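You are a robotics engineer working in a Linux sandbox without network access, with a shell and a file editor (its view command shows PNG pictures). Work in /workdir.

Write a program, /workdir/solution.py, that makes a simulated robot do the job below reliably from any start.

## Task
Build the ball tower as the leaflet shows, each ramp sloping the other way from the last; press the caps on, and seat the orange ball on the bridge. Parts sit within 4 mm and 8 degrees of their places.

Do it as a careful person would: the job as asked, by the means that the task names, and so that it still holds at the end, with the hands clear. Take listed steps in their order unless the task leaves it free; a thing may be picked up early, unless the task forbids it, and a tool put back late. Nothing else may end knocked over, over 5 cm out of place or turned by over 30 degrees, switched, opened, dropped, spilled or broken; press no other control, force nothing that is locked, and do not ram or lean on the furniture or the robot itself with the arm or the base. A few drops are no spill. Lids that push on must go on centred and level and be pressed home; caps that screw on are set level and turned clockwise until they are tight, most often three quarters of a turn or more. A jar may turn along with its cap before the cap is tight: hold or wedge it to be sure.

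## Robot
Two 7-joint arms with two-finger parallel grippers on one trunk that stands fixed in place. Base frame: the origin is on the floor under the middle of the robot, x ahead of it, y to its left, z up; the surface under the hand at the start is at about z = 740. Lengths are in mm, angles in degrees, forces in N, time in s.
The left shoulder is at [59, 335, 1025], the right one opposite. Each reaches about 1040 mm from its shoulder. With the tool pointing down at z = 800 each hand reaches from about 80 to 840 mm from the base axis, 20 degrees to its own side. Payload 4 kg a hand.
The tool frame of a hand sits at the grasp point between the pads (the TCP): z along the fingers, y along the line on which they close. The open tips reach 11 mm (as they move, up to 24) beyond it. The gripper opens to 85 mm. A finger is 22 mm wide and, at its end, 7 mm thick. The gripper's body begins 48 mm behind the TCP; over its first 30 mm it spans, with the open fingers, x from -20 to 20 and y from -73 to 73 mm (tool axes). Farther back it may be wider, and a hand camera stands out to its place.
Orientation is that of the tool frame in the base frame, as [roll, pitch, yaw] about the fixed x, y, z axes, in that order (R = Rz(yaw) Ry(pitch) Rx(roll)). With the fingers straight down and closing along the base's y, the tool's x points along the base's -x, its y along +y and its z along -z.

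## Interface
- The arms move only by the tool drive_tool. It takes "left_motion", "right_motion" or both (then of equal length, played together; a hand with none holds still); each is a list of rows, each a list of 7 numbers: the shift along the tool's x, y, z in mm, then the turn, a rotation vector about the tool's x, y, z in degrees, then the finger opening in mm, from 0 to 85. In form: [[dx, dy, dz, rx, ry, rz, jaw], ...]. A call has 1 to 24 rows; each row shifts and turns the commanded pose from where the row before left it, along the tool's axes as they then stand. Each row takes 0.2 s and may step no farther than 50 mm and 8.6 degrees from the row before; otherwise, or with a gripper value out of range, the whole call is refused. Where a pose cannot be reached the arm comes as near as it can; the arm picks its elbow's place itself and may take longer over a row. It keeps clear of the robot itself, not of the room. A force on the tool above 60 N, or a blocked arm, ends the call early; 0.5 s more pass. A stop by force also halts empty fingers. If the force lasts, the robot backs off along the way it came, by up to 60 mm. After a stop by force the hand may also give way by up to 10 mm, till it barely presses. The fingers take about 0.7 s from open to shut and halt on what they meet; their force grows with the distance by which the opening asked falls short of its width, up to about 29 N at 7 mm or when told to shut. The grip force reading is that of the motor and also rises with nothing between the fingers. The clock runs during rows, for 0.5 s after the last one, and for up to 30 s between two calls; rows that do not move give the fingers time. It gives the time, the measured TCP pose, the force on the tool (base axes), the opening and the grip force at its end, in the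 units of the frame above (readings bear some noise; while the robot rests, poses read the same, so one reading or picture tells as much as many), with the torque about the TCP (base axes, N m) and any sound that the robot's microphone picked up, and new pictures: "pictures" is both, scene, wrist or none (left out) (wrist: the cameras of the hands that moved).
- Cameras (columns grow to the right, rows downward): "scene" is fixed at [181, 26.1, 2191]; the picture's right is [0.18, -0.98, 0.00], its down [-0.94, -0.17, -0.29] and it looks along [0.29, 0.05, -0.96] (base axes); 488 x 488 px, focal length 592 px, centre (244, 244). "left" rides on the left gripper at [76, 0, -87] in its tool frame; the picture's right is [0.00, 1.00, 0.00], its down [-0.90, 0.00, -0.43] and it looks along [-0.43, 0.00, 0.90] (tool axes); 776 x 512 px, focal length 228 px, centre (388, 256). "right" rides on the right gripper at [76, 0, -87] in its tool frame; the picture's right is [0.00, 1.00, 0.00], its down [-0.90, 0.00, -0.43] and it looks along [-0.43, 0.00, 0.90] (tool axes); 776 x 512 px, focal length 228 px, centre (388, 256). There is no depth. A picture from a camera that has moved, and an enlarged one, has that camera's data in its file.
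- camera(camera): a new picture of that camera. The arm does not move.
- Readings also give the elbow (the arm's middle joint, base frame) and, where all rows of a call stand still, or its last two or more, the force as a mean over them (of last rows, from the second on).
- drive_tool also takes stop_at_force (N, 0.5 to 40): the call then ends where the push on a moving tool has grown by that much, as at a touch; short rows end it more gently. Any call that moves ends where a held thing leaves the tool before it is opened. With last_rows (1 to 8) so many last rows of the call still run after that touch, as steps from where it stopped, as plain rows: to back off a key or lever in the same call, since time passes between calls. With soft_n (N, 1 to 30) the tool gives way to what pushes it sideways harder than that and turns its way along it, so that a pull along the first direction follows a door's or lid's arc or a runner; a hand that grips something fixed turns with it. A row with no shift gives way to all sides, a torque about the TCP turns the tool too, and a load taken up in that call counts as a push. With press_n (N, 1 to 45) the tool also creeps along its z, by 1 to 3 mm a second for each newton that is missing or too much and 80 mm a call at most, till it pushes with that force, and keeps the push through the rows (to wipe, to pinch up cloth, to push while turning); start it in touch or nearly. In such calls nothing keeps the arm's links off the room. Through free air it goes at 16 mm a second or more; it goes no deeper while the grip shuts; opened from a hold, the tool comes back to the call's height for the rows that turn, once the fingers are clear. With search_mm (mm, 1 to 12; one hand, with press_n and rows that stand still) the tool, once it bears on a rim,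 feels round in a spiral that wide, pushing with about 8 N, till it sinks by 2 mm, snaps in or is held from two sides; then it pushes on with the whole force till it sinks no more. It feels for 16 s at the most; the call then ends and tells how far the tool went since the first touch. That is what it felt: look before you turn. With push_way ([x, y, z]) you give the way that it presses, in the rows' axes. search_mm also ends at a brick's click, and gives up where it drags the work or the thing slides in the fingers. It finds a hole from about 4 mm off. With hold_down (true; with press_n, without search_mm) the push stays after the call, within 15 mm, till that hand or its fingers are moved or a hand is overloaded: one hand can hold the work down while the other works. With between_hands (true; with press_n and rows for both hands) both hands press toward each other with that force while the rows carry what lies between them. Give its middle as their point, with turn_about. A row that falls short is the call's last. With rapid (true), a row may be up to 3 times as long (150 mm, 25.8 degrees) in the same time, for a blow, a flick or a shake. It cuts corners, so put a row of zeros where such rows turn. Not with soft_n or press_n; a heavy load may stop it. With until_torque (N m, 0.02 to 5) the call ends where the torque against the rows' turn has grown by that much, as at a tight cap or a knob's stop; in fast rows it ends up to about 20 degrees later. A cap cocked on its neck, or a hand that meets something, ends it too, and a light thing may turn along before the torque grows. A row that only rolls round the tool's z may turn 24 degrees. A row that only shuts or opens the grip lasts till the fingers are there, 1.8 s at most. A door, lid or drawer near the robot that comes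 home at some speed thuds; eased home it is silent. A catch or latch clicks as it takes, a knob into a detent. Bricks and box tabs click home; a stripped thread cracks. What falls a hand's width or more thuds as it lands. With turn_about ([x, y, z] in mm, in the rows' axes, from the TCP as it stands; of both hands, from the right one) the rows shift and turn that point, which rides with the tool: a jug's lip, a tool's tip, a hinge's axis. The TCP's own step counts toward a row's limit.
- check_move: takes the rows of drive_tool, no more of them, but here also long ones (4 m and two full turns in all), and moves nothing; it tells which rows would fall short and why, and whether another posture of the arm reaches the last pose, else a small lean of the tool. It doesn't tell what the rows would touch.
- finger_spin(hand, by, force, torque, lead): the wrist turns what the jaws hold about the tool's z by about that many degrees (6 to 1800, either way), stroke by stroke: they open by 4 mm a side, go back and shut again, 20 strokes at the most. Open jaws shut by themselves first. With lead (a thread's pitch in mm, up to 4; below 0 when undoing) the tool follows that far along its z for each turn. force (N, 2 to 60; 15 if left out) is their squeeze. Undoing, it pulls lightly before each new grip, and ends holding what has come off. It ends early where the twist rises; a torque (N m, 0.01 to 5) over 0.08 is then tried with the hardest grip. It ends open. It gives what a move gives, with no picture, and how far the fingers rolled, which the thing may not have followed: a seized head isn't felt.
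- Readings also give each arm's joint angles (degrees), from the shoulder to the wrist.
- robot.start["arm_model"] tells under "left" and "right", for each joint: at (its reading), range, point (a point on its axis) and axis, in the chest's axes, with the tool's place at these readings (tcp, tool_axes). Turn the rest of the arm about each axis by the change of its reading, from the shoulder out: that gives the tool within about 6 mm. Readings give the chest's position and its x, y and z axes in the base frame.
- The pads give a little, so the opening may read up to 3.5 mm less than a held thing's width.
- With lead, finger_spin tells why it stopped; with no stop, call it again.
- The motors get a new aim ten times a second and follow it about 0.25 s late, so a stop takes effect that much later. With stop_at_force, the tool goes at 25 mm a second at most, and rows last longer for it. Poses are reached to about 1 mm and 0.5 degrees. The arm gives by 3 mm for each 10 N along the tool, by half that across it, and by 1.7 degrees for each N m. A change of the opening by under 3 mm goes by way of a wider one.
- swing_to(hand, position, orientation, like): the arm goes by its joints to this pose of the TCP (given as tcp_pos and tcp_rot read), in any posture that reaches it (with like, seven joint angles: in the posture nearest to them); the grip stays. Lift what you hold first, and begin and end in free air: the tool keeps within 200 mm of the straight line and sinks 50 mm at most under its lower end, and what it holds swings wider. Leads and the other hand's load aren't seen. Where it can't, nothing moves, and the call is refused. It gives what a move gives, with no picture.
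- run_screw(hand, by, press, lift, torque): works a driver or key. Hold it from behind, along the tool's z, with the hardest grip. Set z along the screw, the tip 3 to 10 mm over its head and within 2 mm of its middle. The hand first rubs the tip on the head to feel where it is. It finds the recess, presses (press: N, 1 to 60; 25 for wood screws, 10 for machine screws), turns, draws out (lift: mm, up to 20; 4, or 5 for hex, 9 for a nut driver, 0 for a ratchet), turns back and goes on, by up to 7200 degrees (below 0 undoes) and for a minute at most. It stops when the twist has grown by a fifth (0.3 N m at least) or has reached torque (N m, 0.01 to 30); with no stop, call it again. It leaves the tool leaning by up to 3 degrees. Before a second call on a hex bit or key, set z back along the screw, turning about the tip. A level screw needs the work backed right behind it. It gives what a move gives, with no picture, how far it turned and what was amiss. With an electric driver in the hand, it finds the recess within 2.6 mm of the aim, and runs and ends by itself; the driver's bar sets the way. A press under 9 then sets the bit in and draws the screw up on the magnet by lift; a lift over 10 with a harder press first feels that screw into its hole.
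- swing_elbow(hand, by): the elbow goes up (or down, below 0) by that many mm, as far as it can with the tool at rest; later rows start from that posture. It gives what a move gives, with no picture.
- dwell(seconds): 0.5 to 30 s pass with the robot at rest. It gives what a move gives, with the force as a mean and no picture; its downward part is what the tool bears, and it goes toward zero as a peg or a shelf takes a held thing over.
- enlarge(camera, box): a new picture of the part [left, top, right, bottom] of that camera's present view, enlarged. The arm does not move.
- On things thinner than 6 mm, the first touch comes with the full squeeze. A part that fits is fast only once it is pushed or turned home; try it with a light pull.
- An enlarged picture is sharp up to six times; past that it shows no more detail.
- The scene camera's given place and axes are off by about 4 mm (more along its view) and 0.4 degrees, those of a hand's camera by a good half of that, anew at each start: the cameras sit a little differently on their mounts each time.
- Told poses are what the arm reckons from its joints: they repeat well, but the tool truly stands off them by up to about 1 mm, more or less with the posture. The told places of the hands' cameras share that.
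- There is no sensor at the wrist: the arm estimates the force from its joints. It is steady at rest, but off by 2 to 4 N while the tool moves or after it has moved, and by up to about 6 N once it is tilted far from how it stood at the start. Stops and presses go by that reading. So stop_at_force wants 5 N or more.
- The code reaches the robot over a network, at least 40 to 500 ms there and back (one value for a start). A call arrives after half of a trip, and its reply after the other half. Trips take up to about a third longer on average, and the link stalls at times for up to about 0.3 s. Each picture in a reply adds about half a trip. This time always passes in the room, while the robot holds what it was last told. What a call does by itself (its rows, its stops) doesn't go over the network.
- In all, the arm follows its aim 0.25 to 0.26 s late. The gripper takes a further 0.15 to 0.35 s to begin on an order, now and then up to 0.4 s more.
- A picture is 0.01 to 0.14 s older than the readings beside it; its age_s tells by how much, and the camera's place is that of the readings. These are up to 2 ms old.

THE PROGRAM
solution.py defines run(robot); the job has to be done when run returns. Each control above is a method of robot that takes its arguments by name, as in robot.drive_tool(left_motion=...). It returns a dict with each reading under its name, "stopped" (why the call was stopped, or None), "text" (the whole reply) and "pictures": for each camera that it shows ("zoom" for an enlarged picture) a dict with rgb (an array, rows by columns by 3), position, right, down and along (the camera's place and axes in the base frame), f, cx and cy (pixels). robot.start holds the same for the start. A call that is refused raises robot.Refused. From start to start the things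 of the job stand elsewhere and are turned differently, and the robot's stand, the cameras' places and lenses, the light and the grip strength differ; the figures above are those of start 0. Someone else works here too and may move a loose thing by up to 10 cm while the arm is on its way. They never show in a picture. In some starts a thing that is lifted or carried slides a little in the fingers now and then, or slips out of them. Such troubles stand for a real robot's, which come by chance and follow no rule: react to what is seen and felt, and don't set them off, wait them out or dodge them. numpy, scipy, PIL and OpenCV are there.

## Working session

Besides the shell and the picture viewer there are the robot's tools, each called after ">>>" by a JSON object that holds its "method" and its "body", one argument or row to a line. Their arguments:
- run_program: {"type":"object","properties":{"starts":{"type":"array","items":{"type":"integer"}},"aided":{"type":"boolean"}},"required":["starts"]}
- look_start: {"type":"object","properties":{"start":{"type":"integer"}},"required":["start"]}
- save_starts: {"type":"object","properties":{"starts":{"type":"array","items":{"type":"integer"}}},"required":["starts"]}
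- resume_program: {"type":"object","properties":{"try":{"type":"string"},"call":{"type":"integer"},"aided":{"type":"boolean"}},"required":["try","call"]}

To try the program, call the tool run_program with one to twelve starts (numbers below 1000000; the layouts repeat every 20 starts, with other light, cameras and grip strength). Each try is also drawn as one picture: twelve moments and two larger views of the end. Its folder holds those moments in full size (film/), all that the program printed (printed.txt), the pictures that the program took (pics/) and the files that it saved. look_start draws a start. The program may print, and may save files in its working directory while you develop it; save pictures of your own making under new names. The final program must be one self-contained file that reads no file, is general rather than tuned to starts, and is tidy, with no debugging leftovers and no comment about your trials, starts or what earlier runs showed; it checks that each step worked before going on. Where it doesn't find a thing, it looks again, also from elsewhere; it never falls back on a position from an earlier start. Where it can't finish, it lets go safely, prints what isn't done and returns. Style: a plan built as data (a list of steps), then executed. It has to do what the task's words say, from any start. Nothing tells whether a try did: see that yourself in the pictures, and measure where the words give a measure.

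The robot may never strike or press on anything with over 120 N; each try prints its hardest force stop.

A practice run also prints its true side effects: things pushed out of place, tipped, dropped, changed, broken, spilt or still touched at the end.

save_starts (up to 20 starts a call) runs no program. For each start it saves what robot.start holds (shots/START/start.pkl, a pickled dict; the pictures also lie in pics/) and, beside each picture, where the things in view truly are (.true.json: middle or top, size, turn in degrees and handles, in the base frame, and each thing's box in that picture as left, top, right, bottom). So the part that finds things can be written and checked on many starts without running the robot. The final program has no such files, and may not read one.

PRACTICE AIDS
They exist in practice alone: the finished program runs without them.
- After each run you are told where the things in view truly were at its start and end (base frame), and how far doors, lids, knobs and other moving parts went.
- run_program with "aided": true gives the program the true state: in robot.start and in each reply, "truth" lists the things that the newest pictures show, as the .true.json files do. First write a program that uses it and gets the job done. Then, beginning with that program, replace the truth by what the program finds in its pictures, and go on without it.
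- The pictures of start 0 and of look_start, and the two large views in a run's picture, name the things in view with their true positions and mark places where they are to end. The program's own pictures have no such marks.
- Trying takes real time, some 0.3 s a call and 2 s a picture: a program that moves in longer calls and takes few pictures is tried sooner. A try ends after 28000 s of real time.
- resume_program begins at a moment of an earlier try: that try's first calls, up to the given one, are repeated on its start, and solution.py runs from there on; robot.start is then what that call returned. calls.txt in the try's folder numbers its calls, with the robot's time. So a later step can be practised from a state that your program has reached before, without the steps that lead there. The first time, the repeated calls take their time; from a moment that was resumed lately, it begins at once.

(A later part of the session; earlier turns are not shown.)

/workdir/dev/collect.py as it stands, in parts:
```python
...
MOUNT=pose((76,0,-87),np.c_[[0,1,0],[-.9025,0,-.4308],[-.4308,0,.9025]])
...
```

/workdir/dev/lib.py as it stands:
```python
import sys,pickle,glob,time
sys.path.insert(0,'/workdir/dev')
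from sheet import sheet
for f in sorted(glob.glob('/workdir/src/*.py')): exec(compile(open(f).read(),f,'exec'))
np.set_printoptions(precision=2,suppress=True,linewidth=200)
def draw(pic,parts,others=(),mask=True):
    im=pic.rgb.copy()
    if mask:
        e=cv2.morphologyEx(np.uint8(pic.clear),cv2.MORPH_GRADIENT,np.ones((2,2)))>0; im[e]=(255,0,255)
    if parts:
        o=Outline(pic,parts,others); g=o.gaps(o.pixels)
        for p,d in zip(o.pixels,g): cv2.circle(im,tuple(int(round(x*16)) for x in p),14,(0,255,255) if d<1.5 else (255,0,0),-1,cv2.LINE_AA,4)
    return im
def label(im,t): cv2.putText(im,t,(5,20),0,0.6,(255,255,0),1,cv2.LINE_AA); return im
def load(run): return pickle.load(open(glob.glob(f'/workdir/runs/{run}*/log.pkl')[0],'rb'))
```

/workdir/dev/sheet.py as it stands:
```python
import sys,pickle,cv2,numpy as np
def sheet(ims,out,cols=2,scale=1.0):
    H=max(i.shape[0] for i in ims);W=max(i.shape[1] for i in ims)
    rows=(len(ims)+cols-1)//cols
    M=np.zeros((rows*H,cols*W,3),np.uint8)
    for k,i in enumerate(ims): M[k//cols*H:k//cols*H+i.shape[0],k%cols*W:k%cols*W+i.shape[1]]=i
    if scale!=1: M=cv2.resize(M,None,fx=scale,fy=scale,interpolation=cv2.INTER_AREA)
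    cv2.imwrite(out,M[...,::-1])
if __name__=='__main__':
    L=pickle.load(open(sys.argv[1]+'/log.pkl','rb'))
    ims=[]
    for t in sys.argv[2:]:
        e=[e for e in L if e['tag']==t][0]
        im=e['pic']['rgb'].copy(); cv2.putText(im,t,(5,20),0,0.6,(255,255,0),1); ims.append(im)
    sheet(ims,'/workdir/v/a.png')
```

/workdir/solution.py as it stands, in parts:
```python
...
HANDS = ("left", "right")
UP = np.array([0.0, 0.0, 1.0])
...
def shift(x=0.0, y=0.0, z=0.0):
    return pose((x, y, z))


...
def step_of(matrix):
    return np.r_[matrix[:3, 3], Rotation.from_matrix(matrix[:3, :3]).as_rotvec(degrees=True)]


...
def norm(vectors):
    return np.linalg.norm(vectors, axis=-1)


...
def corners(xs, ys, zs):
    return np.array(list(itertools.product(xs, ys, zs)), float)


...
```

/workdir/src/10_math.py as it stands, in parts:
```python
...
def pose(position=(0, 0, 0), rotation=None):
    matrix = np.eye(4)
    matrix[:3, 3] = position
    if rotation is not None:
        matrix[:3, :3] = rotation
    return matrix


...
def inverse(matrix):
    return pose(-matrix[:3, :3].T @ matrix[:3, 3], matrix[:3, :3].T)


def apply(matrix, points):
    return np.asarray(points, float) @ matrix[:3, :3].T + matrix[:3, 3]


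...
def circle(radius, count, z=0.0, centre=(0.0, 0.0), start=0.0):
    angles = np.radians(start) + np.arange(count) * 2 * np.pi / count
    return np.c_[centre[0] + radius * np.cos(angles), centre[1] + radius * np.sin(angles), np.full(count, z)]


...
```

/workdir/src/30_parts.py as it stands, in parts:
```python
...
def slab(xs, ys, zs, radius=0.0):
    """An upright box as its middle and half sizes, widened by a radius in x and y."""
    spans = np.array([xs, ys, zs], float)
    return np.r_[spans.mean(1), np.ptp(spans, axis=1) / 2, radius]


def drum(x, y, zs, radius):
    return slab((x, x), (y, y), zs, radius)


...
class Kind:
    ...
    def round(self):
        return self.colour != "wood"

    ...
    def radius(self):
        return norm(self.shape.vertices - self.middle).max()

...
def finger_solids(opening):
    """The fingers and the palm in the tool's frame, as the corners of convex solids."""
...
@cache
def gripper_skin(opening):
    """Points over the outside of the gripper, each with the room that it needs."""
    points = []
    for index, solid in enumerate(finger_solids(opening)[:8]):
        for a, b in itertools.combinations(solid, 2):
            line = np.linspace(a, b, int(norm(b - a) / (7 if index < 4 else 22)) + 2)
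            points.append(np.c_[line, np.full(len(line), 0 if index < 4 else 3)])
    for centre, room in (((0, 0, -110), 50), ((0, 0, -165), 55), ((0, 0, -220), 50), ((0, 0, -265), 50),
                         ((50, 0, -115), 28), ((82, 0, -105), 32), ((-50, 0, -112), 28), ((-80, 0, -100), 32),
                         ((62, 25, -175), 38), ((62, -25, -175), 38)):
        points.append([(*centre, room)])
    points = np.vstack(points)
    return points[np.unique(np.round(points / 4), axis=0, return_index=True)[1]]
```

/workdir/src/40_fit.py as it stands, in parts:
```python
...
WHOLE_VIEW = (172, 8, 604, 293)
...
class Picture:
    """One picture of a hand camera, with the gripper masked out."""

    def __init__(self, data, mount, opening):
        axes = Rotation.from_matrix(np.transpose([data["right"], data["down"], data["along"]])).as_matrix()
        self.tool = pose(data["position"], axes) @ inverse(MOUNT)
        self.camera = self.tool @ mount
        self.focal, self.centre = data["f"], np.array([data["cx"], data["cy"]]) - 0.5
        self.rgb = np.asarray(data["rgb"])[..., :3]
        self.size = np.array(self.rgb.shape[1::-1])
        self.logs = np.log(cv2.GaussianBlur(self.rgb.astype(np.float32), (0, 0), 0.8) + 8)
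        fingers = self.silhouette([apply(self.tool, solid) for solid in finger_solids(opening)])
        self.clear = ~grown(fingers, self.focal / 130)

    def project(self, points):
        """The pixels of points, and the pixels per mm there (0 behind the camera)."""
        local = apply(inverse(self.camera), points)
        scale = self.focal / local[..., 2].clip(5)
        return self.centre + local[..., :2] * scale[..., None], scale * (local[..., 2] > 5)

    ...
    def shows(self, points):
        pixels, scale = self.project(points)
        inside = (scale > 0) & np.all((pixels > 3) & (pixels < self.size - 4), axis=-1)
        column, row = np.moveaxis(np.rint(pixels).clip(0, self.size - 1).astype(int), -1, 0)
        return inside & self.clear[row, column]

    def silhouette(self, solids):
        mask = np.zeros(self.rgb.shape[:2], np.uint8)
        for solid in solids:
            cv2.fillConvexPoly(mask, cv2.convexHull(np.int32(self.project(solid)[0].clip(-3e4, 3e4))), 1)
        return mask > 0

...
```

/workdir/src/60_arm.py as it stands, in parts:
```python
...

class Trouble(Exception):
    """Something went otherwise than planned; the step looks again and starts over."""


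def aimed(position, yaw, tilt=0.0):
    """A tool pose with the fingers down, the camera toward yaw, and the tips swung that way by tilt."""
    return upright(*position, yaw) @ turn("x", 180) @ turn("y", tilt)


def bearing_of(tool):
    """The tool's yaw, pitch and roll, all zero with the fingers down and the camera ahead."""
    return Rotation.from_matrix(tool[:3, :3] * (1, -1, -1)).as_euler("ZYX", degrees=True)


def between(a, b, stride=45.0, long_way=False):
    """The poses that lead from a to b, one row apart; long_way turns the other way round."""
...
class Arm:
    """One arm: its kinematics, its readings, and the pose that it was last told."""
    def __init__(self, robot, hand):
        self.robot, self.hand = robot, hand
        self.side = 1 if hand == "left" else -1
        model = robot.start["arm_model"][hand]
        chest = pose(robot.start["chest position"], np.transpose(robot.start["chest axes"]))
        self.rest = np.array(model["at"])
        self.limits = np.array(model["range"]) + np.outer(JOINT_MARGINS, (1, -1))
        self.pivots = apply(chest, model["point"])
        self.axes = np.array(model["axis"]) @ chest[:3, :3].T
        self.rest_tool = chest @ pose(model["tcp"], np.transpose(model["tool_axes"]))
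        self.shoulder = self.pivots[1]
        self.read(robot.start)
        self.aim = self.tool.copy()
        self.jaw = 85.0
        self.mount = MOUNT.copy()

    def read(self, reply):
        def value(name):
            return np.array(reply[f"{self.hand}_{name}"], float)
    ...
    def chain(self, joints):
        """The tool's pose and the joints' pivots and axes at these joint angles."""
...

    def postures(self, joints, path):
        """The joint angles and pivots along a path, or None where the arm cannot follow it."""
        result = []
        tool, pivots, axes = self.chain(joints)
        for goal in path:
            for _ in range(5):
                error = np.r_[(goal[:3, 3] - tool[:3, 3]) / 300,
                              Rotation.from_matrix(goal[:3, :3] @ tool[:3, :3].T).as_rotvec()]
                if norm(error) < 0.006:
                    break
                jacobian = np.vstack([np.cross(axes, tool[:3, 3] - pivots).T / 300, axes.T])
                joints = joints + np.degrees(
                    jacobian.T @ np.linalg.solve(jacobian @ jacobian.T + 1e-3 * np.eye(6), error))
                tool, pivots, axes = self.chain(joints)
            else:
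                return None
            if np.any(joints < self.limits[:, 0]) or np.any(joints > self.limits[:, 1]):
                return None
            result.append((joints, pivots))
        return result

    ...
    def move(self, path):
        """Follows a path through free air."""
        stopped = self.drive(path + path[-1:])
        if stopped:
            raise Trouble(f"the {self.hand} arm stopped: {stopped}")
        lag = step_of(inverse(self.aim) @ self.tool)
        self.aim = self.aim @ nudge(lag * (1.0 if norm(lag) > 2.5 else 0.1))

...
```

```bash
cd /workdir; sed -i '/matplotlib/d; /^fig,ax/d; /plt.savefig/d; s/; ax\[int(sg<0)\].*$//' dev/t4.py; python3 dev/t4.py 2>&1 | tail -22
```

```text
0  718 -486 w1204 far  996 |  702 -494 w1196 far 1000 |  714 -486 w1200 far  992
1  706 -486 w1192 far  996 |  722 -486 w1208 far  996 |  726 -486 w1212 far 1000
2  610 -582 w1192 far  996 |  618 -586 w1204 far  996 |  614 -586 w1200 far  992
3  510 -690 w1200 far  980 |  518 -686 w1204 far  984 |  518 -686 w1204 far 1008
4  714 -490 w1204 far  996 |  726 -486 w1212 far  996 |  722 -486 w1208 far  996
5  618 -586 w1204 far  992 |  610 -586 w1196 far  992 |  610 -582 w1192 far  996
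6  722 -486 w1208 far  992 |  714 -486 w1200 far 1000 |  710 -486 w1196 far  996
7  606 -590 w1196 far  988 |  614 -570 w1184 far  980 |  618 -586 w1204 far 1000
8  610 -590 w1200 far 1000 |  614 -590 w1204 far  988 |  614 -582 w1196 far  992
9  666 -542 w1208 far 1000 |  670 -538 w1208 far  996 |  658 -534 w1192 far 1000
10  618 -586 w1204 far  996 |  614 -586 w1200 far  960 |  618 -582 w1200 far  992
11  754 -438 w1192 far 1048 |  762 -434 w1196 far 1024 |  758 -434 w1192 far 1048
12  718 -482 w1200 far 1000 |  722 -486 w1208 far  992 |  714 -490 w1204 far  996
13  510 -686 w1196 far  992 |  510 -690 w1200 far 1000 |  518 -686 w1204 far  992
14  506 -678 w1184 far  988 |  518 -682 w1200 far  996 |  514 -682 w1196 far  972
15  614 -586 w1200 far  996 |  622 -586 w1208 far  996 |  614 -590 w1204 far 1000
16  710 -486 w1196 far  996 |  722 -486 w1208 far  992 |  722 -482 w1204 far  992
17  714 -482 w1196 far  988 |  710 -482 w1192 far 1000 |  710 -482 w1192 far  984
18  810 -386 w1196 far  996 |  806 -386 w1192 far  988 |  814 -386 w1200 far  988
19  826 -386 w1212 far  996 |  814 -390 w1204 far 1000 |  810 -390 w1200 far 1004
```

```bash
cd /workdir; cat > dev/t5.py <<'E'
exec(open('/workdir/dev/lib.py').read())
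L={e['tag']:e for e in load('004')}
ims=[]
for t in ('yel_side','ramp_side','yel_below','ramp_below'):
    e=L[t]; p=Picture(e['pic'],MOUNT,85); o='left' if e['hand']=='right' else 'right'; st=e['st']
    T=pose(st[o+'_tcp_pos'],Rotation.from_euler('xyz',st[o+'_tcp_rot'],degrees=True).as_matrix())
    print(t,o,apply(inverse(T),p.camera[:3,3]),p.focal)
    im=cv2.convertScaleAbs(p.rgb,alpha=1.6); B=gripper_skin(round(st[o+'_grip_width'])); uv,s=p.project(apply(T,B[:,:3]))
    for u,k,r in zip(uv,s,B[:,3]):
        if k>0: cv2.circle(im,tuple(int(x) for x in u),int(r*k) if r>5 else 0,(255,255,0),1)
    ims.append(im)
print(len(B))
sheet(ims,'/workdir/v/a.png')
E
python3 dev/t5.py
```

```text
yel_side right [  9.6  329.82 -66.92] 1370.5
ramp_side right [ 37.57 383.76 -74.71] 682.1
yel_below right [  8.91 223.21 253.14] 1359.9
ramp_below right [ 41.57 251.87 299.77] 682.6
582
```

View /workdir/v/a.png

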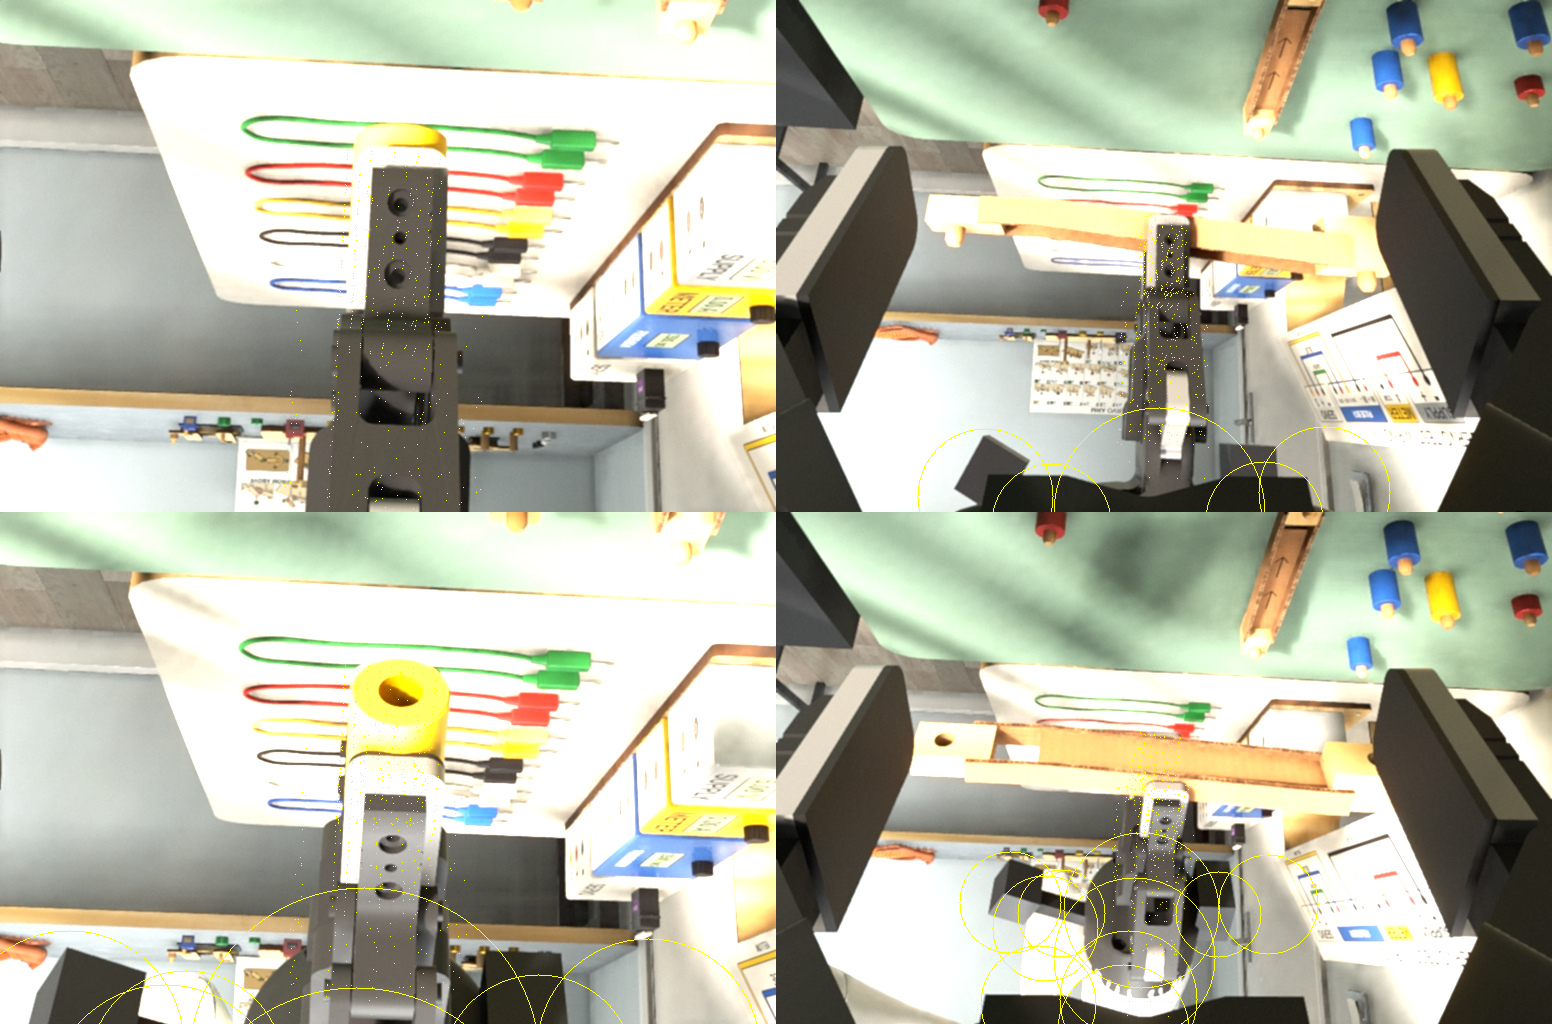

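```bash
cd /workdir; python3 - <<'E'
s=open('src/30_parts.py').read()
a=s.index('@cache\ndef gripper_skin'); 
s=s[:a]+'''@cache
def finger_skin(opening):
    """Points over the outside of the fingers, each with the room that it needs."""
    points = []
    for index, solid in enumerate(finger_solids(opening)[:8]):
        for a, b in itertools.combinations(solid, 2):
            line = np.linspace(a, b, int(norm(b - a) / (7 if index < 4 else 25)) + 2)
            points.append(np.c_[line, np.full(len(line), 0 if index < 4 else 4)])
    points = np.vstack(points)
    return points[np.unique(np.round(points / (4, 4, 6, 1)), axis=0, return_index=True)[1]]


# The palm, the cameras and the wrist as balls: x, y, z and radius.
HAND_BALLS = np.array([(0, 0, -105, 52), (0, 0, -160, 55), (0, 0, -215, 54), (0, 0, -265, 58), (50, 0, -120, 28),
                       (85, 0, -103, 31), (-46, 0, -105, 30), (58, 25, -175, 38), (58, -25, -175, 38)], float)
WRIST = np.array([0, 0, -309.5])


'''
open('src/30_parts.py','w').write(s)

s=open('src/40_fit.py').read()
s=s.replace('''    def __init__(self, data, mount, opening):
        axes''','''    def __init__(self, data, mount, opening, table_tint=(0, 0)):
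        axes''')
s=s.replace('''        fingers = self.silhouette(''','''        self.tint = self.logs[..., [0, 2]] - self.logs[..., [1]] - np.float32(table_tint)
        fingers = self.silhouette(''')
s=s.replace('''    def silhouette(self, solids):''','''    def sample(self, image, grid):
        return cv2.remap(image, np.float32(self.project(grid)[0]), None, cv2.INTER_LINEAR)

    def silhouette(self, solids):''')
s=s.replace('''    """One picture of a hand camera, with the gripper masked out."""''','''    """One picture of a hand camera, with the gripper masked out.

    Its tint is the logarithm of red and of blue over green, less that of the table.
    """''')
open('src/40_fit.py','w').write(s)

s=open('src/60_arm.py').read()
s=s.replace('''class Trouble(''','''JOINT_MARGINS = (4, 6, 4, 10, 4, 4, 3)
UPPER_ARM, FOREARM = 420.8, 314.4


class Trouble(''',1)
s=s.replace('''        self.mount = MOUNT.copy()
''','''        self.mount = MOUNT
        self.table_tint = table_tint(Picture(robot.start["pictures"][hand], MOUNT, self.width))
        self.first_picture = Picture(robot.start["pictures"][hand], MOUNT, self.width, self.table_tint)
''')
s=s.replace('''    def postures(self''','''    def elbow_up(self, tool):
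        """Shoulder, elbow and wrist for a tool pose with the elbow at its highest, or None out of easy reach."""
        wrist = apply(tool, WRIST)
        span = norm(wrist - self.shoulder)
        if not 310 < span < 716 or wrist[0] < 200:
            return None
        way = (wrist - self.shoulder) / span
        lift = UP - way[2] * way
        along = (span ** 2 + UPPER_ARM ** 2 - FOREARM ** 2) / (2 * span)
        return np.array([self.shoulder, self.shoulder + along * way
                         + np.sqrt(UPPER_ARM ** 2 - along ** 2) * lift / norm(lift), wrist])

    def postures(self''')
s=s.replace("result.append((joints, pivots))","result.append((joints, pivots[1::2]))").replace('"""The joint angles and pivots along a path,','"""The joint angles and the shoulder, elbow and wrist along a path,').replace(' or None where the arm cannot follow it."""',' or None if it is out of reach."""')
s+='''
    def raise_elbow(self):
        _, pivots, _ = self.chain(self.joints)
        highest = self.elbow_up(self.tool)
        if highest is not None and norm(highest[1] - pivots[3]) > 45:
            self.read(self.robot.swing_elbow(hand=self.hand, by=float(highest[1, 2] - pivots[3, 2] + 20)))

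    def look(self, points=None):
        """A picture enlarged around some points, or of all that lies ahead of the fingers."""
        box = WHOLE_VIEW
        if points is not None:
            local = apply(inverse(self.tool @ self.mount), points)
            pixels = self.first_picture.centre + self.first_picture.focal * local[:, :2] / local[:, 2:].clip(20)
            low, high = pixels.min(0).clip(0, (700, 380)), pixels.max(0).clip(60, (776, 400))
            size = self.first_picture.size * np.max(((high - low) / self.first_picture.size).clip(0.2, 0.8))
            corner = ((low + high - size) / 2).clip(0, self.first_picture.size - size)
            box = np.r_[corner, corner + size]
        reply = self.robot.enlarge(camera=self.hand, box=[int(round(edge)) for edge in box])
        return Picture(reply["pictures"]["zoom"], self.mount, self.width, self.table_tint)


'''
open('src/60_arm.py','w').write(s)
E
cat > src/50_find.py <<'E'
# ---------------------------------------------------------------- finding things on the table

TABLE = 740.0


def level_grid(xs, ys, z=TABLE):
    return corners(xs, ys, [z]).reshape(len(xs), len(ys), 3)


def table_tint(picture):
    """The colour of the table in a picture of the hand's start pose."""
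    grid = level_grid(np.arange(330, 750, 8), np.arange(-350, 480, 8))
    tints = picture.sample(picture.tint, grid)[picture.shows(grid)]
    return np.median(tints[tints[:, 0] < np.percentile(tints[:, 0], 60)], axis=0)


def greyness(tint):
    """From 0 for the table and the wood on it to 1 for walls and paper."""
    return (np.minimum(tint[..., 0], tint[..., 1] + 0.1) / 0.1).clip(0, 1)


def table_end(picture, grid):
    """The point at which the table ends along the second axis of a grid."""
    seen = picture.shows(grid)
    profile = ((picture.sample(greyness(picture.tint), grid) - 0.5) * seen).sum(0) / seen.sum(0).clip(1)
    return grid[0, np.argmin(np.cumsum(profile))]


def find_table(left_picture, right_picture):
    """The table's far x, right y and left y."""
    xs, ys = np.arange(260, 700, 8), np.arange(250, 1000, 4)
    left = table_end(left_picture, level_grid(xs, ys))[1]
    right = table_end(right_picture, level_grid(xs, -ys))[1]
    far = table_end(right_picture, level_grid(np.arange(700, 1200, 4), right + np.arange(30, 300, 8)).swapaxes(0, 1))[0]
    return far, right, left


E
cat > src/70_plan.py <<'E'
# ---------------------------------------------------------------- keeping clear

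class Obstacles:
    """Things to keep clear of, given as (pose, slab) pairs."""

    def __init__(self, placed):
        self.rotations = np.array([where[:3, :3] for where, _ in placed])
        self.centres = np.array([apply(where, box[:3]) for where, box in placed])
        self.sizes = np.array([box[3:] for _, box in placed])

    def _distances(self, points, which):
        local = np.abs((points - self.centres[which, None]) @ self.rotations[which]) - self.sizes[which, None, :3]
        flat = norm(local[..., :2].clip(0)) + local[..., :2].max(-1).clip(max=0) - self.sizes[which, None, 3]
        return np.hypot(flat.clip(0), local[..., 2].clip(0)) + np.maximum(flat, local[..., 2]).clip(max=0)

    def gaps(self, *groups):
        """The gap from each obstacle to groups of balls, as far as it is under 30 mm."""
        gaps = np.full(len(self.sizes), 30.0)
        for balls in groups:
            middle = balls[:, :3].mean(0)
            reach = (norm(balls[:, :3] - middle) + balls[:, 3]).max()
            near = self._distances(middle, slice(None))[:, 0] < reach + 30
            gaps[near] = np.minimum(gaps[near], (self._distances(balls[:, :3], near) - balls[:, 3]).min(1))
        return gaps


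def placed_balls(where, balls):
    return np.c_[apply(where, balls[:, :3]), balls[:, 3]]


def arm_balls(tool, links):
    """The hand and the arm behind it, as groups of balls."""
    shoulder, elbow, wrist = links
    limbs = np.vstack([np.linspace(shoulder, elbow, 7)[2:], np.linspace(elbow, wrist, 7)[1:]])
    return placed_balls(tool, HAND_BALLS), np.c_[limbs, np.full(len(limbs), 62)]


def robot_balls(tool, links, opening, load=None):
    """Fingers, hand, arm and load (a part whose pose is in the tool's frame), as groups of balls."""
    groups = [placed_balls(tool, finger_skin(round(opening))), *arm_balls(tool, links)]
    if load:
        groups.append(np.c_[apply(tool @ load.pose, load.kind.skin), np.ones(len(load.kind.skin))])
    return groups


class Room:
    """The table with the walls and the furniture around it, and the leaflet on it."""

    def __init__(self, far, right, left):
        self.far, self.right, self.left = far, right, left
        self.middle = (left + right) / 2
        self.leaflet = (pose(), slab((740, 1100), (right, left), (TABLE, TABLE + 330)))

    def obstacles(self, parts, other_arm=()):
        bounds = [slab((-500, 2000), (-2000, 2000), (0, TABLE)),
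                  slab((-500, 2000), (self.left - 12, 2000), (0, 2500)),
                  slab((self.far - 12, 2000), (-2000, 2000), (0, 2500)),
                  slab((620, 2000), (-2000, self.right - 10), (0, TABLE + 280)),
                  slab((-500, 2000), (-2000, self.right), (0, TABLE + 30)),
                  slab((-500, 170), (-200, 200), (0, 1300))]
        bounds += [drum(x, y, (z - radius, z + radius), radius + 25) for x, y, z, radius in other_arm]
        return Obstacles([(pose(), box) for box in bounds] + [self.leaflet]
                         + [(part.pose, box) for part in parts for box in part.kind.bulk])


def pulled_in(arm, tool):
    """The pose, drawn level toward the shoulder as far as the arm's reach asks."""
    way = apply(tool, WRIST) - arm.shoulder
    excess = max(1 - np.sqrt(max(700 ** 2 - way[2] ** 2, 1)) / norm(way[:2]), 0)
    return shift(*-excess * way[:2]) @ tool


def route(arm, start, joints, goal, obstacles, opening, load=None):
    """The lowest clear path between two poses with the joint angles at its end, or None."""
    def at_height(tool, z):
        return pulled_in(arm, shift(z=max(z - tool[2, 3], 0)) @ tool)

    def drawn_back(tool):
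        way = (apply(tool, WRIST) - arm.shoulder)[:2]
        return shift(*way * (min(400 / norm(way), 1) - 1)) @ tool

    def path_through(stops, long_way):
        legs = list(zip([start] + stops, stops + [goal]))
        turning = np.argmax([norm(a[:3, :3] - b[:3, :3]).sum() for a, b in legs])
        return [tool for index, (a, b) in enumerate(legs)
                for tool in between(a, b, long_way=long_way and index == turning) + [b]]

    low, high = sorted((start[2, 3], goal[2, 3]))
    choices = [[]]
    for z in [high] + list(np.arange(high + 30, 1190, 45)):
        lifted = [at_height(start, z), at_height(goal, z)]
        choices += [lifted, [lifted[0], drawn_back(lifted[0]), drawn_back(lifted[1]), lifted[1]]]
    ends = [obstacles.gaps(*robot_balls(tool, [apply(tool, WRIST)] * 3, opening, load)) for tool in (start, goal)]
    for stops, long_way in itertools.product(choices, (False, True)):
        path = path_through(stops, long_way)
        postures = arm.postures(joints, path)
        if postures and all(is_clear(tool, links, obstacles, opening, load, (start, goal), ends)
                            for tool, (_, links) in zip(path, postures)):
            return path, postures[-1][0]
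    return None


def is_clear(tool, links, obstacles, opening, load, ends, gaps_at_ends):
    """Whether a pose of a route has room enough; near the route's ends, as much as they have will do."""
    wanted = np.full(len(obstacles.sizes), 18.0)
    for end, gaps in zip(ends, gaps_at_ends):
        wanted = np.minimum(wanted, gaps - 1 + 0.1 * max(norm(tool[:3, 3] - end[:3, 3]) - 60, 0))
    return bool(np.all(obstacles.gaps(*robot_balls(tool, links, opening, load)) >= wanted))


E
cat > dev/collect.py <<'E'
import pickle
def run(robot):
    np.set_printoptions(precision=1,suppress=True,linewidth=200)
    A={h:Arm(robot,h) for h in HANDS}; log=[]
    room=Room(*find_table(A['left'].first_picture,A['right'].first_picture))
    def other(a):
        o=A['left' if a.hand=='right' else 'right']
        return np.vstack(arm_balls(o.tool,o.chain(o.joints)[1][1::2]))
    def go(a,goal):
        r=route(a,a.aim,a.joints,goal,room.obstacles([],other(a)),a.jaw)
        if r is None: print('no path',a.hand,goal[:3,3],bearing_of(goal)); return False
        try: a.move(r[0])
        except Trouble as e: print(e)
        q=a.joints.copy(); a.raise_elbow(); e=step_of(inverse(goal)@a.tool)
        if abs(a.joints-q).max()>1 or abs(e).max()>2: print(a.hand,goal[:3,3],'q',q,a.joints,'err',e)
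        return True
    def snap(a,tag,box):
        r=robot.enlarge(camera=a.hand,box=list(box))
        log.append(dict(tag=tag,hand=a.hand,pic=r['pictures']['zoom'],truth=r.get('truth'),tool=a.tool.copy(),width=a.width,tint=a.table_tint,table=(room.far,room.right,room.left)))
        return r.get('truth')
    park={'left':aimed((370,min(room.left-125,480),1110),0),'right':aimed((370,-480,1110),0)}
    for h in ('right','left'): go(A[h],park[h])
    for h,a in A.items():
        for y in (350,170,-20):
            if go(a,pulled_in(a,aimed((580,room.middle+a.side*(y+76),1100),-90*a.side))): snap(a,'survey',(150,8,626,322))
        go(a,park[h])
    pickle.dump(log,open('log.pkl','wb'))
E
cat src/*.py dev/collect.py > solution.py
```

```text
(no output)
```

>>> {"method": "run_program", "body": {
  "starts": [143,158],
  "aided": true
}}

```text
start 143: the program ran to its end; ended at 18 s after 9 calls; force stops 0; side effects: none; picture: runs/011_start143/film.png
truly, at the start (base frame, mm): tower base middle [557.0, -85.0, 755.0], turned -90.0 degrees; run-out middle [681.0, -15.0, 754.0], turned -86.0 degrees; catch pad middle [796.0, -369.0, 749.0], turned 148.0 degrees; yellow pillar middle [631.0, -377.0, 764.0], turned 5.0 degrees; yellow pillar middle [647.0, -335.0, 764.0], turned 164.0 degrees; tower ramp middle [351.0, 76.0, 759.0], turned 111.0 degrees; blue pillar middle [374.0, -339.0, 760.0], turned -107.0 degrees; red pillar middle [743.0, -203.0, 753.0], turned 152.0 degrees; tower ramp middle [513.0, -374.0, 759.0], turned -96.0 degrees; blue pillar middle [726.0, -433.0, 760.0], turned 177.0 degrees; red pillar middle [649.0, -503.0, 753.0], turned 136.0 degrees; tower ramp middle [554.0, 270.0, 759.0], turned -73.0 degrees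; blue pillar middle [438.0, -263.0, 760.0], turned 135.0 degrees; red pillar middle [687.0, -220.0, 753.0], turned 28.0 degrees; tower ramp middle [572.0, -400.0, 759.0], turned 90.0 degrees; blue pillar middle [671.0, -396.0, 760.0], turned -1.0 degrees
truly, at the end (base frame, mm): tower base middle [557.0, -85.0, 755.0], turned -90.0 degrees; run-out middle [681.0, -15.0, 754.0], turned -86.0 degrees; catch pad middle [796.0, -369.0, 749.0], turned 148.0 degrees; yellow pillar middle [631.0, -377.0, 764.0], turned 5.0 degrees; yellow pillar middle [647.0, -335.0, 764.0], turned 164.0 degrees; tower ramp middle [351.0, 76.0, 759.0], turned 111.0 degrees; blue pillar middle [374.0, -339.0, 760.0], turned -107.0 degrees; red pillar middle [743.0, -203.0, 753.0], turned 152.0 degrees; tower ramp middle [513.0, -374.0, 759.0], turned -96.0 degrees; blue pillar middle [726.0, -433.0, 760.0], turned 177.0 degrees; red pillar middle [649.0, -503.0, 753.0], turned 136.0 degrees; tower ramp middle [554.0, 270.0, 759.0], turned -73.0 degrees; blue pillar middle [438.0, -263.0, 760.0], turned 135.0 degrees; red pillar middle [687.0, -220.0, 753.0], turned 28.0 degrees; tower ramp middle [572.0, -400.0, 759.0], turned 90.0 degrees; blue pillar middle [671.0, -396.0, 760.0], turned -1.0 degrees
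no path left [ 370.  385. 1110.] [ 0.  0. -0.]
no path left [ 580.  340. 1100.] [-90.   0.   0.]
no path left [ 580.  160. 1100.] [-90.   0.   0.]
no path left [ 541.8   -3.1 1100. ] [-90.   0.   0.]
no path left [ 370.  385. 1110.] [ 0.  0. -0.]

start 158: the program ran to its end; ended at 37 s after 17 calls; force stops 0; side effects: none; picture: runs/011_start158/film.png
truly, at the start (base frame, mm): tower base middle [566.0, 200.0, 755.0], turned -90.0 degrees; run-out middle [684.0, 259.0, 754.0], turned 94.0 degrees; catch pad middle [402.0, 256.0, 749.0], turned -77.0 degrees; yellow pillar middle [667.0, 9.0, 764.0], turned -90.0 degrees; yellow pillar middle [919.0, -76.0, 764.0], turned 78.0 degrees; tower ramp middle [404.0, 524.0, 759.0], turned 33.0 degrees; blue pillar middle [374.0, -54.0, 760.0], turned 27.0 degrees; red pillar middle [393.0, 123.0, 753.0], turned 58.0 degrees; tower ramp middle [474.0, -223.0, 759.0], turned 80.0 degrees; blue pillar middle [732.0, -12.0, 760.0], turned -90.0 degrees; red pillar middle [509.0, -13.0, 753.0], turned -167.0 degrees; tower ramp middle [562.0, 550.0, 759.0], turned -89.0 degrees; blue pillar middle [747.0, -126.0, 760.0], turned 81.0 degrees; red pillar middle [728.0, 155.0, 753.0], turned -47.0 degrees; tower ramp middle [565.0, -122.0, 759.0], turned 85.0 degrees; blue pillar middle [913.0, -202.0, 760.0], turned 61.0 degrees
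truly, at the end (base frame, mm): tower base middle [566.0, 200.0, 755.0], turned -90.0 degrees; run-out middle [684.0, 259.0, 754.0], turned 94.0 degrees; catch pad middle [402.0, 256.0, 749.0], turned -77.0 degrees; yellow pillar middle [667.0, 9.0, 764.0], turned -90.0 degrees; yellow pillar middle [919.0, -76.0, 764.0], turned 78.0 degrees; tower ramp middle [404.0, 524.0, 759.0], turned 33.0 degrees; blue pillar middle [374.0, -54.0, 760.0], turned 27.0 degrees; red pillar middle [393.0, 123.0, 753.0], turned 58.0 degrees; tower ramp middle [474.0, -223.0, 759.0], turned 80.0 degrees; blue pillar middle [732.0, -12.0, 760.0], turned -90.0 degrees; red pillar middle [509.0, -13.0, 753.0], turned -167.0 degrees; tower ramp middle [562.0, 550.0, 759.0], turned -89.0 degrees; blue pillar middle [747.0, -126.0, 760.0], turned 81.0 degrees; red pillar middle [728.0, 155.0, 753.0], turned -47.0 degrees; tower ramp middle [565.0, -122.0, 759.0], turned 85.0 degrees; blue pillar middle [913.0, -202.0, 760.0], turned 61.0 degrees
right [ 580. -212. 1100.] q [  1.4  33.7 -24.8  52.9  13.6  95.9  69. ] [  2.2  33.3 -22.6  53.1  12.3  95.6  69.7] err [-0.9  0.1  0.1  0.  -0.1  0.1]
no path right [ 484.    66.9 1100. ] [90.  0.  0.]
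```

```bash
cd /workdir; cat > dev/t6.py <<'E'
exec(open('/workdir/dev/lib.py').read())
class R: pass
for k in list(range(20))+list(range(100,140)):
    r=R(); r.start=pickle.load(open(f'/workdir/shots/{k}/start.pkl','rb'))
    print(k,r.start['left_joint angles'],r.start['left_elbow'],r.start['right_joint angles']) if k<20 else None
E
python3 dev/t6.py
```

```text
0 [-6.1, 24.2, -32.1, 81.5, 12.8, 77.9, 153.6] [227.0, 354.0, 1409.9] [-12.1, 17.3, -47.1, 87.3, 12.7, 80.8, 144.3]
1 [-4.0, 15.4, -36.5, 84.3, 9.1, 83.3, 147.4] [167.0, 344.0, 1430.9] [-30.4, 39.7, -60.7, 81.0, 34.5, 79.2, 149.2]
2 [2.1, 28.2, -27.2, 80.6, 13.2, 74.2, 150.0] [256.1, 329.0, 1397.1] [-39.4, 30.9, -77.8, 82.8, 30.2, 89.9, 143.5]
3 [42.6, 22.7, -6.7, 81.1, 2.7, 76.5, 130.5] [183.0, 225.0, 1413.1] [-11.8, 27.6, 30.4, 79.8, -13.9, 76.4, -137.4]
4 [-3.4, 32.0, -40.1, 78.7, 20.6, 76.6, 142.8] [279.0, 350.0, 1384.2] [-21.1, 32.2, -57.4, 86.6, 27.5, 76.5, 141.0]
5 [38.9, 16.1, -4.0, 87.3, 1.2, 76.7, 137.0] [154.1, 261.3, 1429.0] [-31.2, 39.5, -61.7, 80.8, 34.8, 79.9, 149.1]
6 [-9.8, 29.4, -41.9, 84.2, 19.9, 73.9, 146.1] [257.8, 371.9, 1393.9] [-32.8, 33.1, -70.2, 88.7, 31.4, 80.4, 140.3]
7 [3.3, 29.6, -28.0, 79.2, 13.9, 74.6, 148.2] [265.0, 325.1, 1392.2] [-49.0, 36.6, -89.4, 91.4, 36.8, 88.6, 138.6]
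8 [-4.4, 32.1, -41.6, 78.4, 21.2, 77.4, 142.6] [278.9, 354.1, 1384.0] [-36.1, 36.1, -67.6, 88.4, 33.8, 78.4, 145.3]
9 [-2.7, 23.3, -44.8, 85.7, 16.6, 77.8, 136.6] [222.0, 345.0, 1413.0] [-29.1, 29.7, -66.1, 81.6, 27.0, 85.8, 144.0]
10 [39.2, 18.4, -5.1, 89.2, 1.7, 72.4, 135.4] [165.9, 251.0, 1424.0] [-38.6, 39.3, -68.3, 82.7, 36.4, 82.2, 150.1]
11 [-39.6, 26.2, -68.3, 88.6, 24.5, 81.7, 149.7] [193.0, 452.1, 1405.0] [-10.5, 30.1, -47.8, 76.4, 21.9, 82.9, 144.0]
12 [-14.8, 28.0, -47.5, 81.7, 20.7, 79.4, 146.9] [245.0, 387.0, 1397.9] [-22.6, 32.4, -62.8, 81.2, 28.7, 83.4, 140.4]
13 [27.5, 30.1, -16.1, 78.9, 8.4, 72.1, 135.9] [249.0, 237.9, 1390.0] [36.3, 20.5, 62.8, 84.1, -18.2, 86.3, -153.9]
14 [53.5, 24.2, 6.8, 76.6, -2.9, 79.3, 133.3] [168.1, 194.1, 1407.9] [15.8, 23.9, 53.9, 78.5, -19.1, 87.1, -143.3]
15 [24.8, 27.7, -16.4, 81.2, 7.9, 72.2, 138.1] [237.8, 254.1, 1398.1] [17.8, 31.1, 55.3, 77.8, -25.3, 83.8, -143.8]
16 [-5.6, 27.7, -37.0, 79.6, 16.5, 78.2, 148.4] [250.1, 355.2, 1399.0] [-24.7, 28.9, -58.7, 84.7, 24.8, 80.2, 145.0]
17 [-1.8, 12.0, -28.7, 86.5, 5.8, 83.0, 152.8] [144.1, 339.1, 1437.0] [-30.0, 33.8, -67.9, 88.6, 31.7, 78.9, 139.2]
18 [-18.9, 25.3, -46.9, 85.4, 18.7, 77.4, 150.6] [224.1, 394.1, 1406.9] [-2.6, 31.8, -40.6, 75.2, 20.1, 80.2, 142.9]
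19 [1.5, 13.8, -27.1, 88.5, 6.4, 79.2, 150.8] [157.0, 333.9, 1433.9] [-0.9, 18.9, -38.9, 80.4, 11.8, 84.9, 142.5]
```

```bash
cd /workdir; python3 - <<'E'
s=open('src/70_plan.py').read()
s=s.replace(""",
                  slab((-500, 170), (-200, 200), (0, 1300))]""","]")
s=s.replace("""    ends = [obstacles.gaps(*robot_balls(tool, [apply(tool, WRIST)] * 3, opening, load)) for tool in (start, goal)]
""","""    ends = [obstacles.gaps(*robot_balls(tool, links, opening, load))
            for tool, links in ((start, arm.links(joints)), (goal, [apply(goal, WRIST)] * 3))]
""")
s=s.replace("    low, high = sorted((start[2, 3], goal[2, 3]))\n","    high = max(start[2, 3], goal[2, 3])\n")
s=s.replace("np.full(len(limbs), 62)","np.full(len(limbs), 55)")
open('src/70_plan.py','w').write(s)
s=open('src/60_arm.py').read()
s=s.replace('''    def elbow_up(self''','''    def links(self, joints):
        """Shoulder, elbow and wrist at these joint angles."""
        return self.chain(joints)[1][1::2]

    def elbow_up(self''')
a=s.index('    def raise_elbow'); b=s.index('    def look(')
s=s[:a]+'''    def raise_elbow(self):
        highest = self.elbow_up(self.tool)
        sag = 0 if highest is None else highest[1, 2] - self.links(self.joints)[1, 2]
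        if sag > 15:
            self.read(self.robot.swing_elbow(hand=self.hand, by=float(sag + 10)))

'''+s[b:]
open('src/60_arm.py','w').write(s)
E
sed -i 's/o.chain(o.joints)\[1\]\[1::2\]/o.links(o.joints)/' dev/collect.py; cat src/*.py dev/collect.py > solution.py
```

```text
(no output)
```

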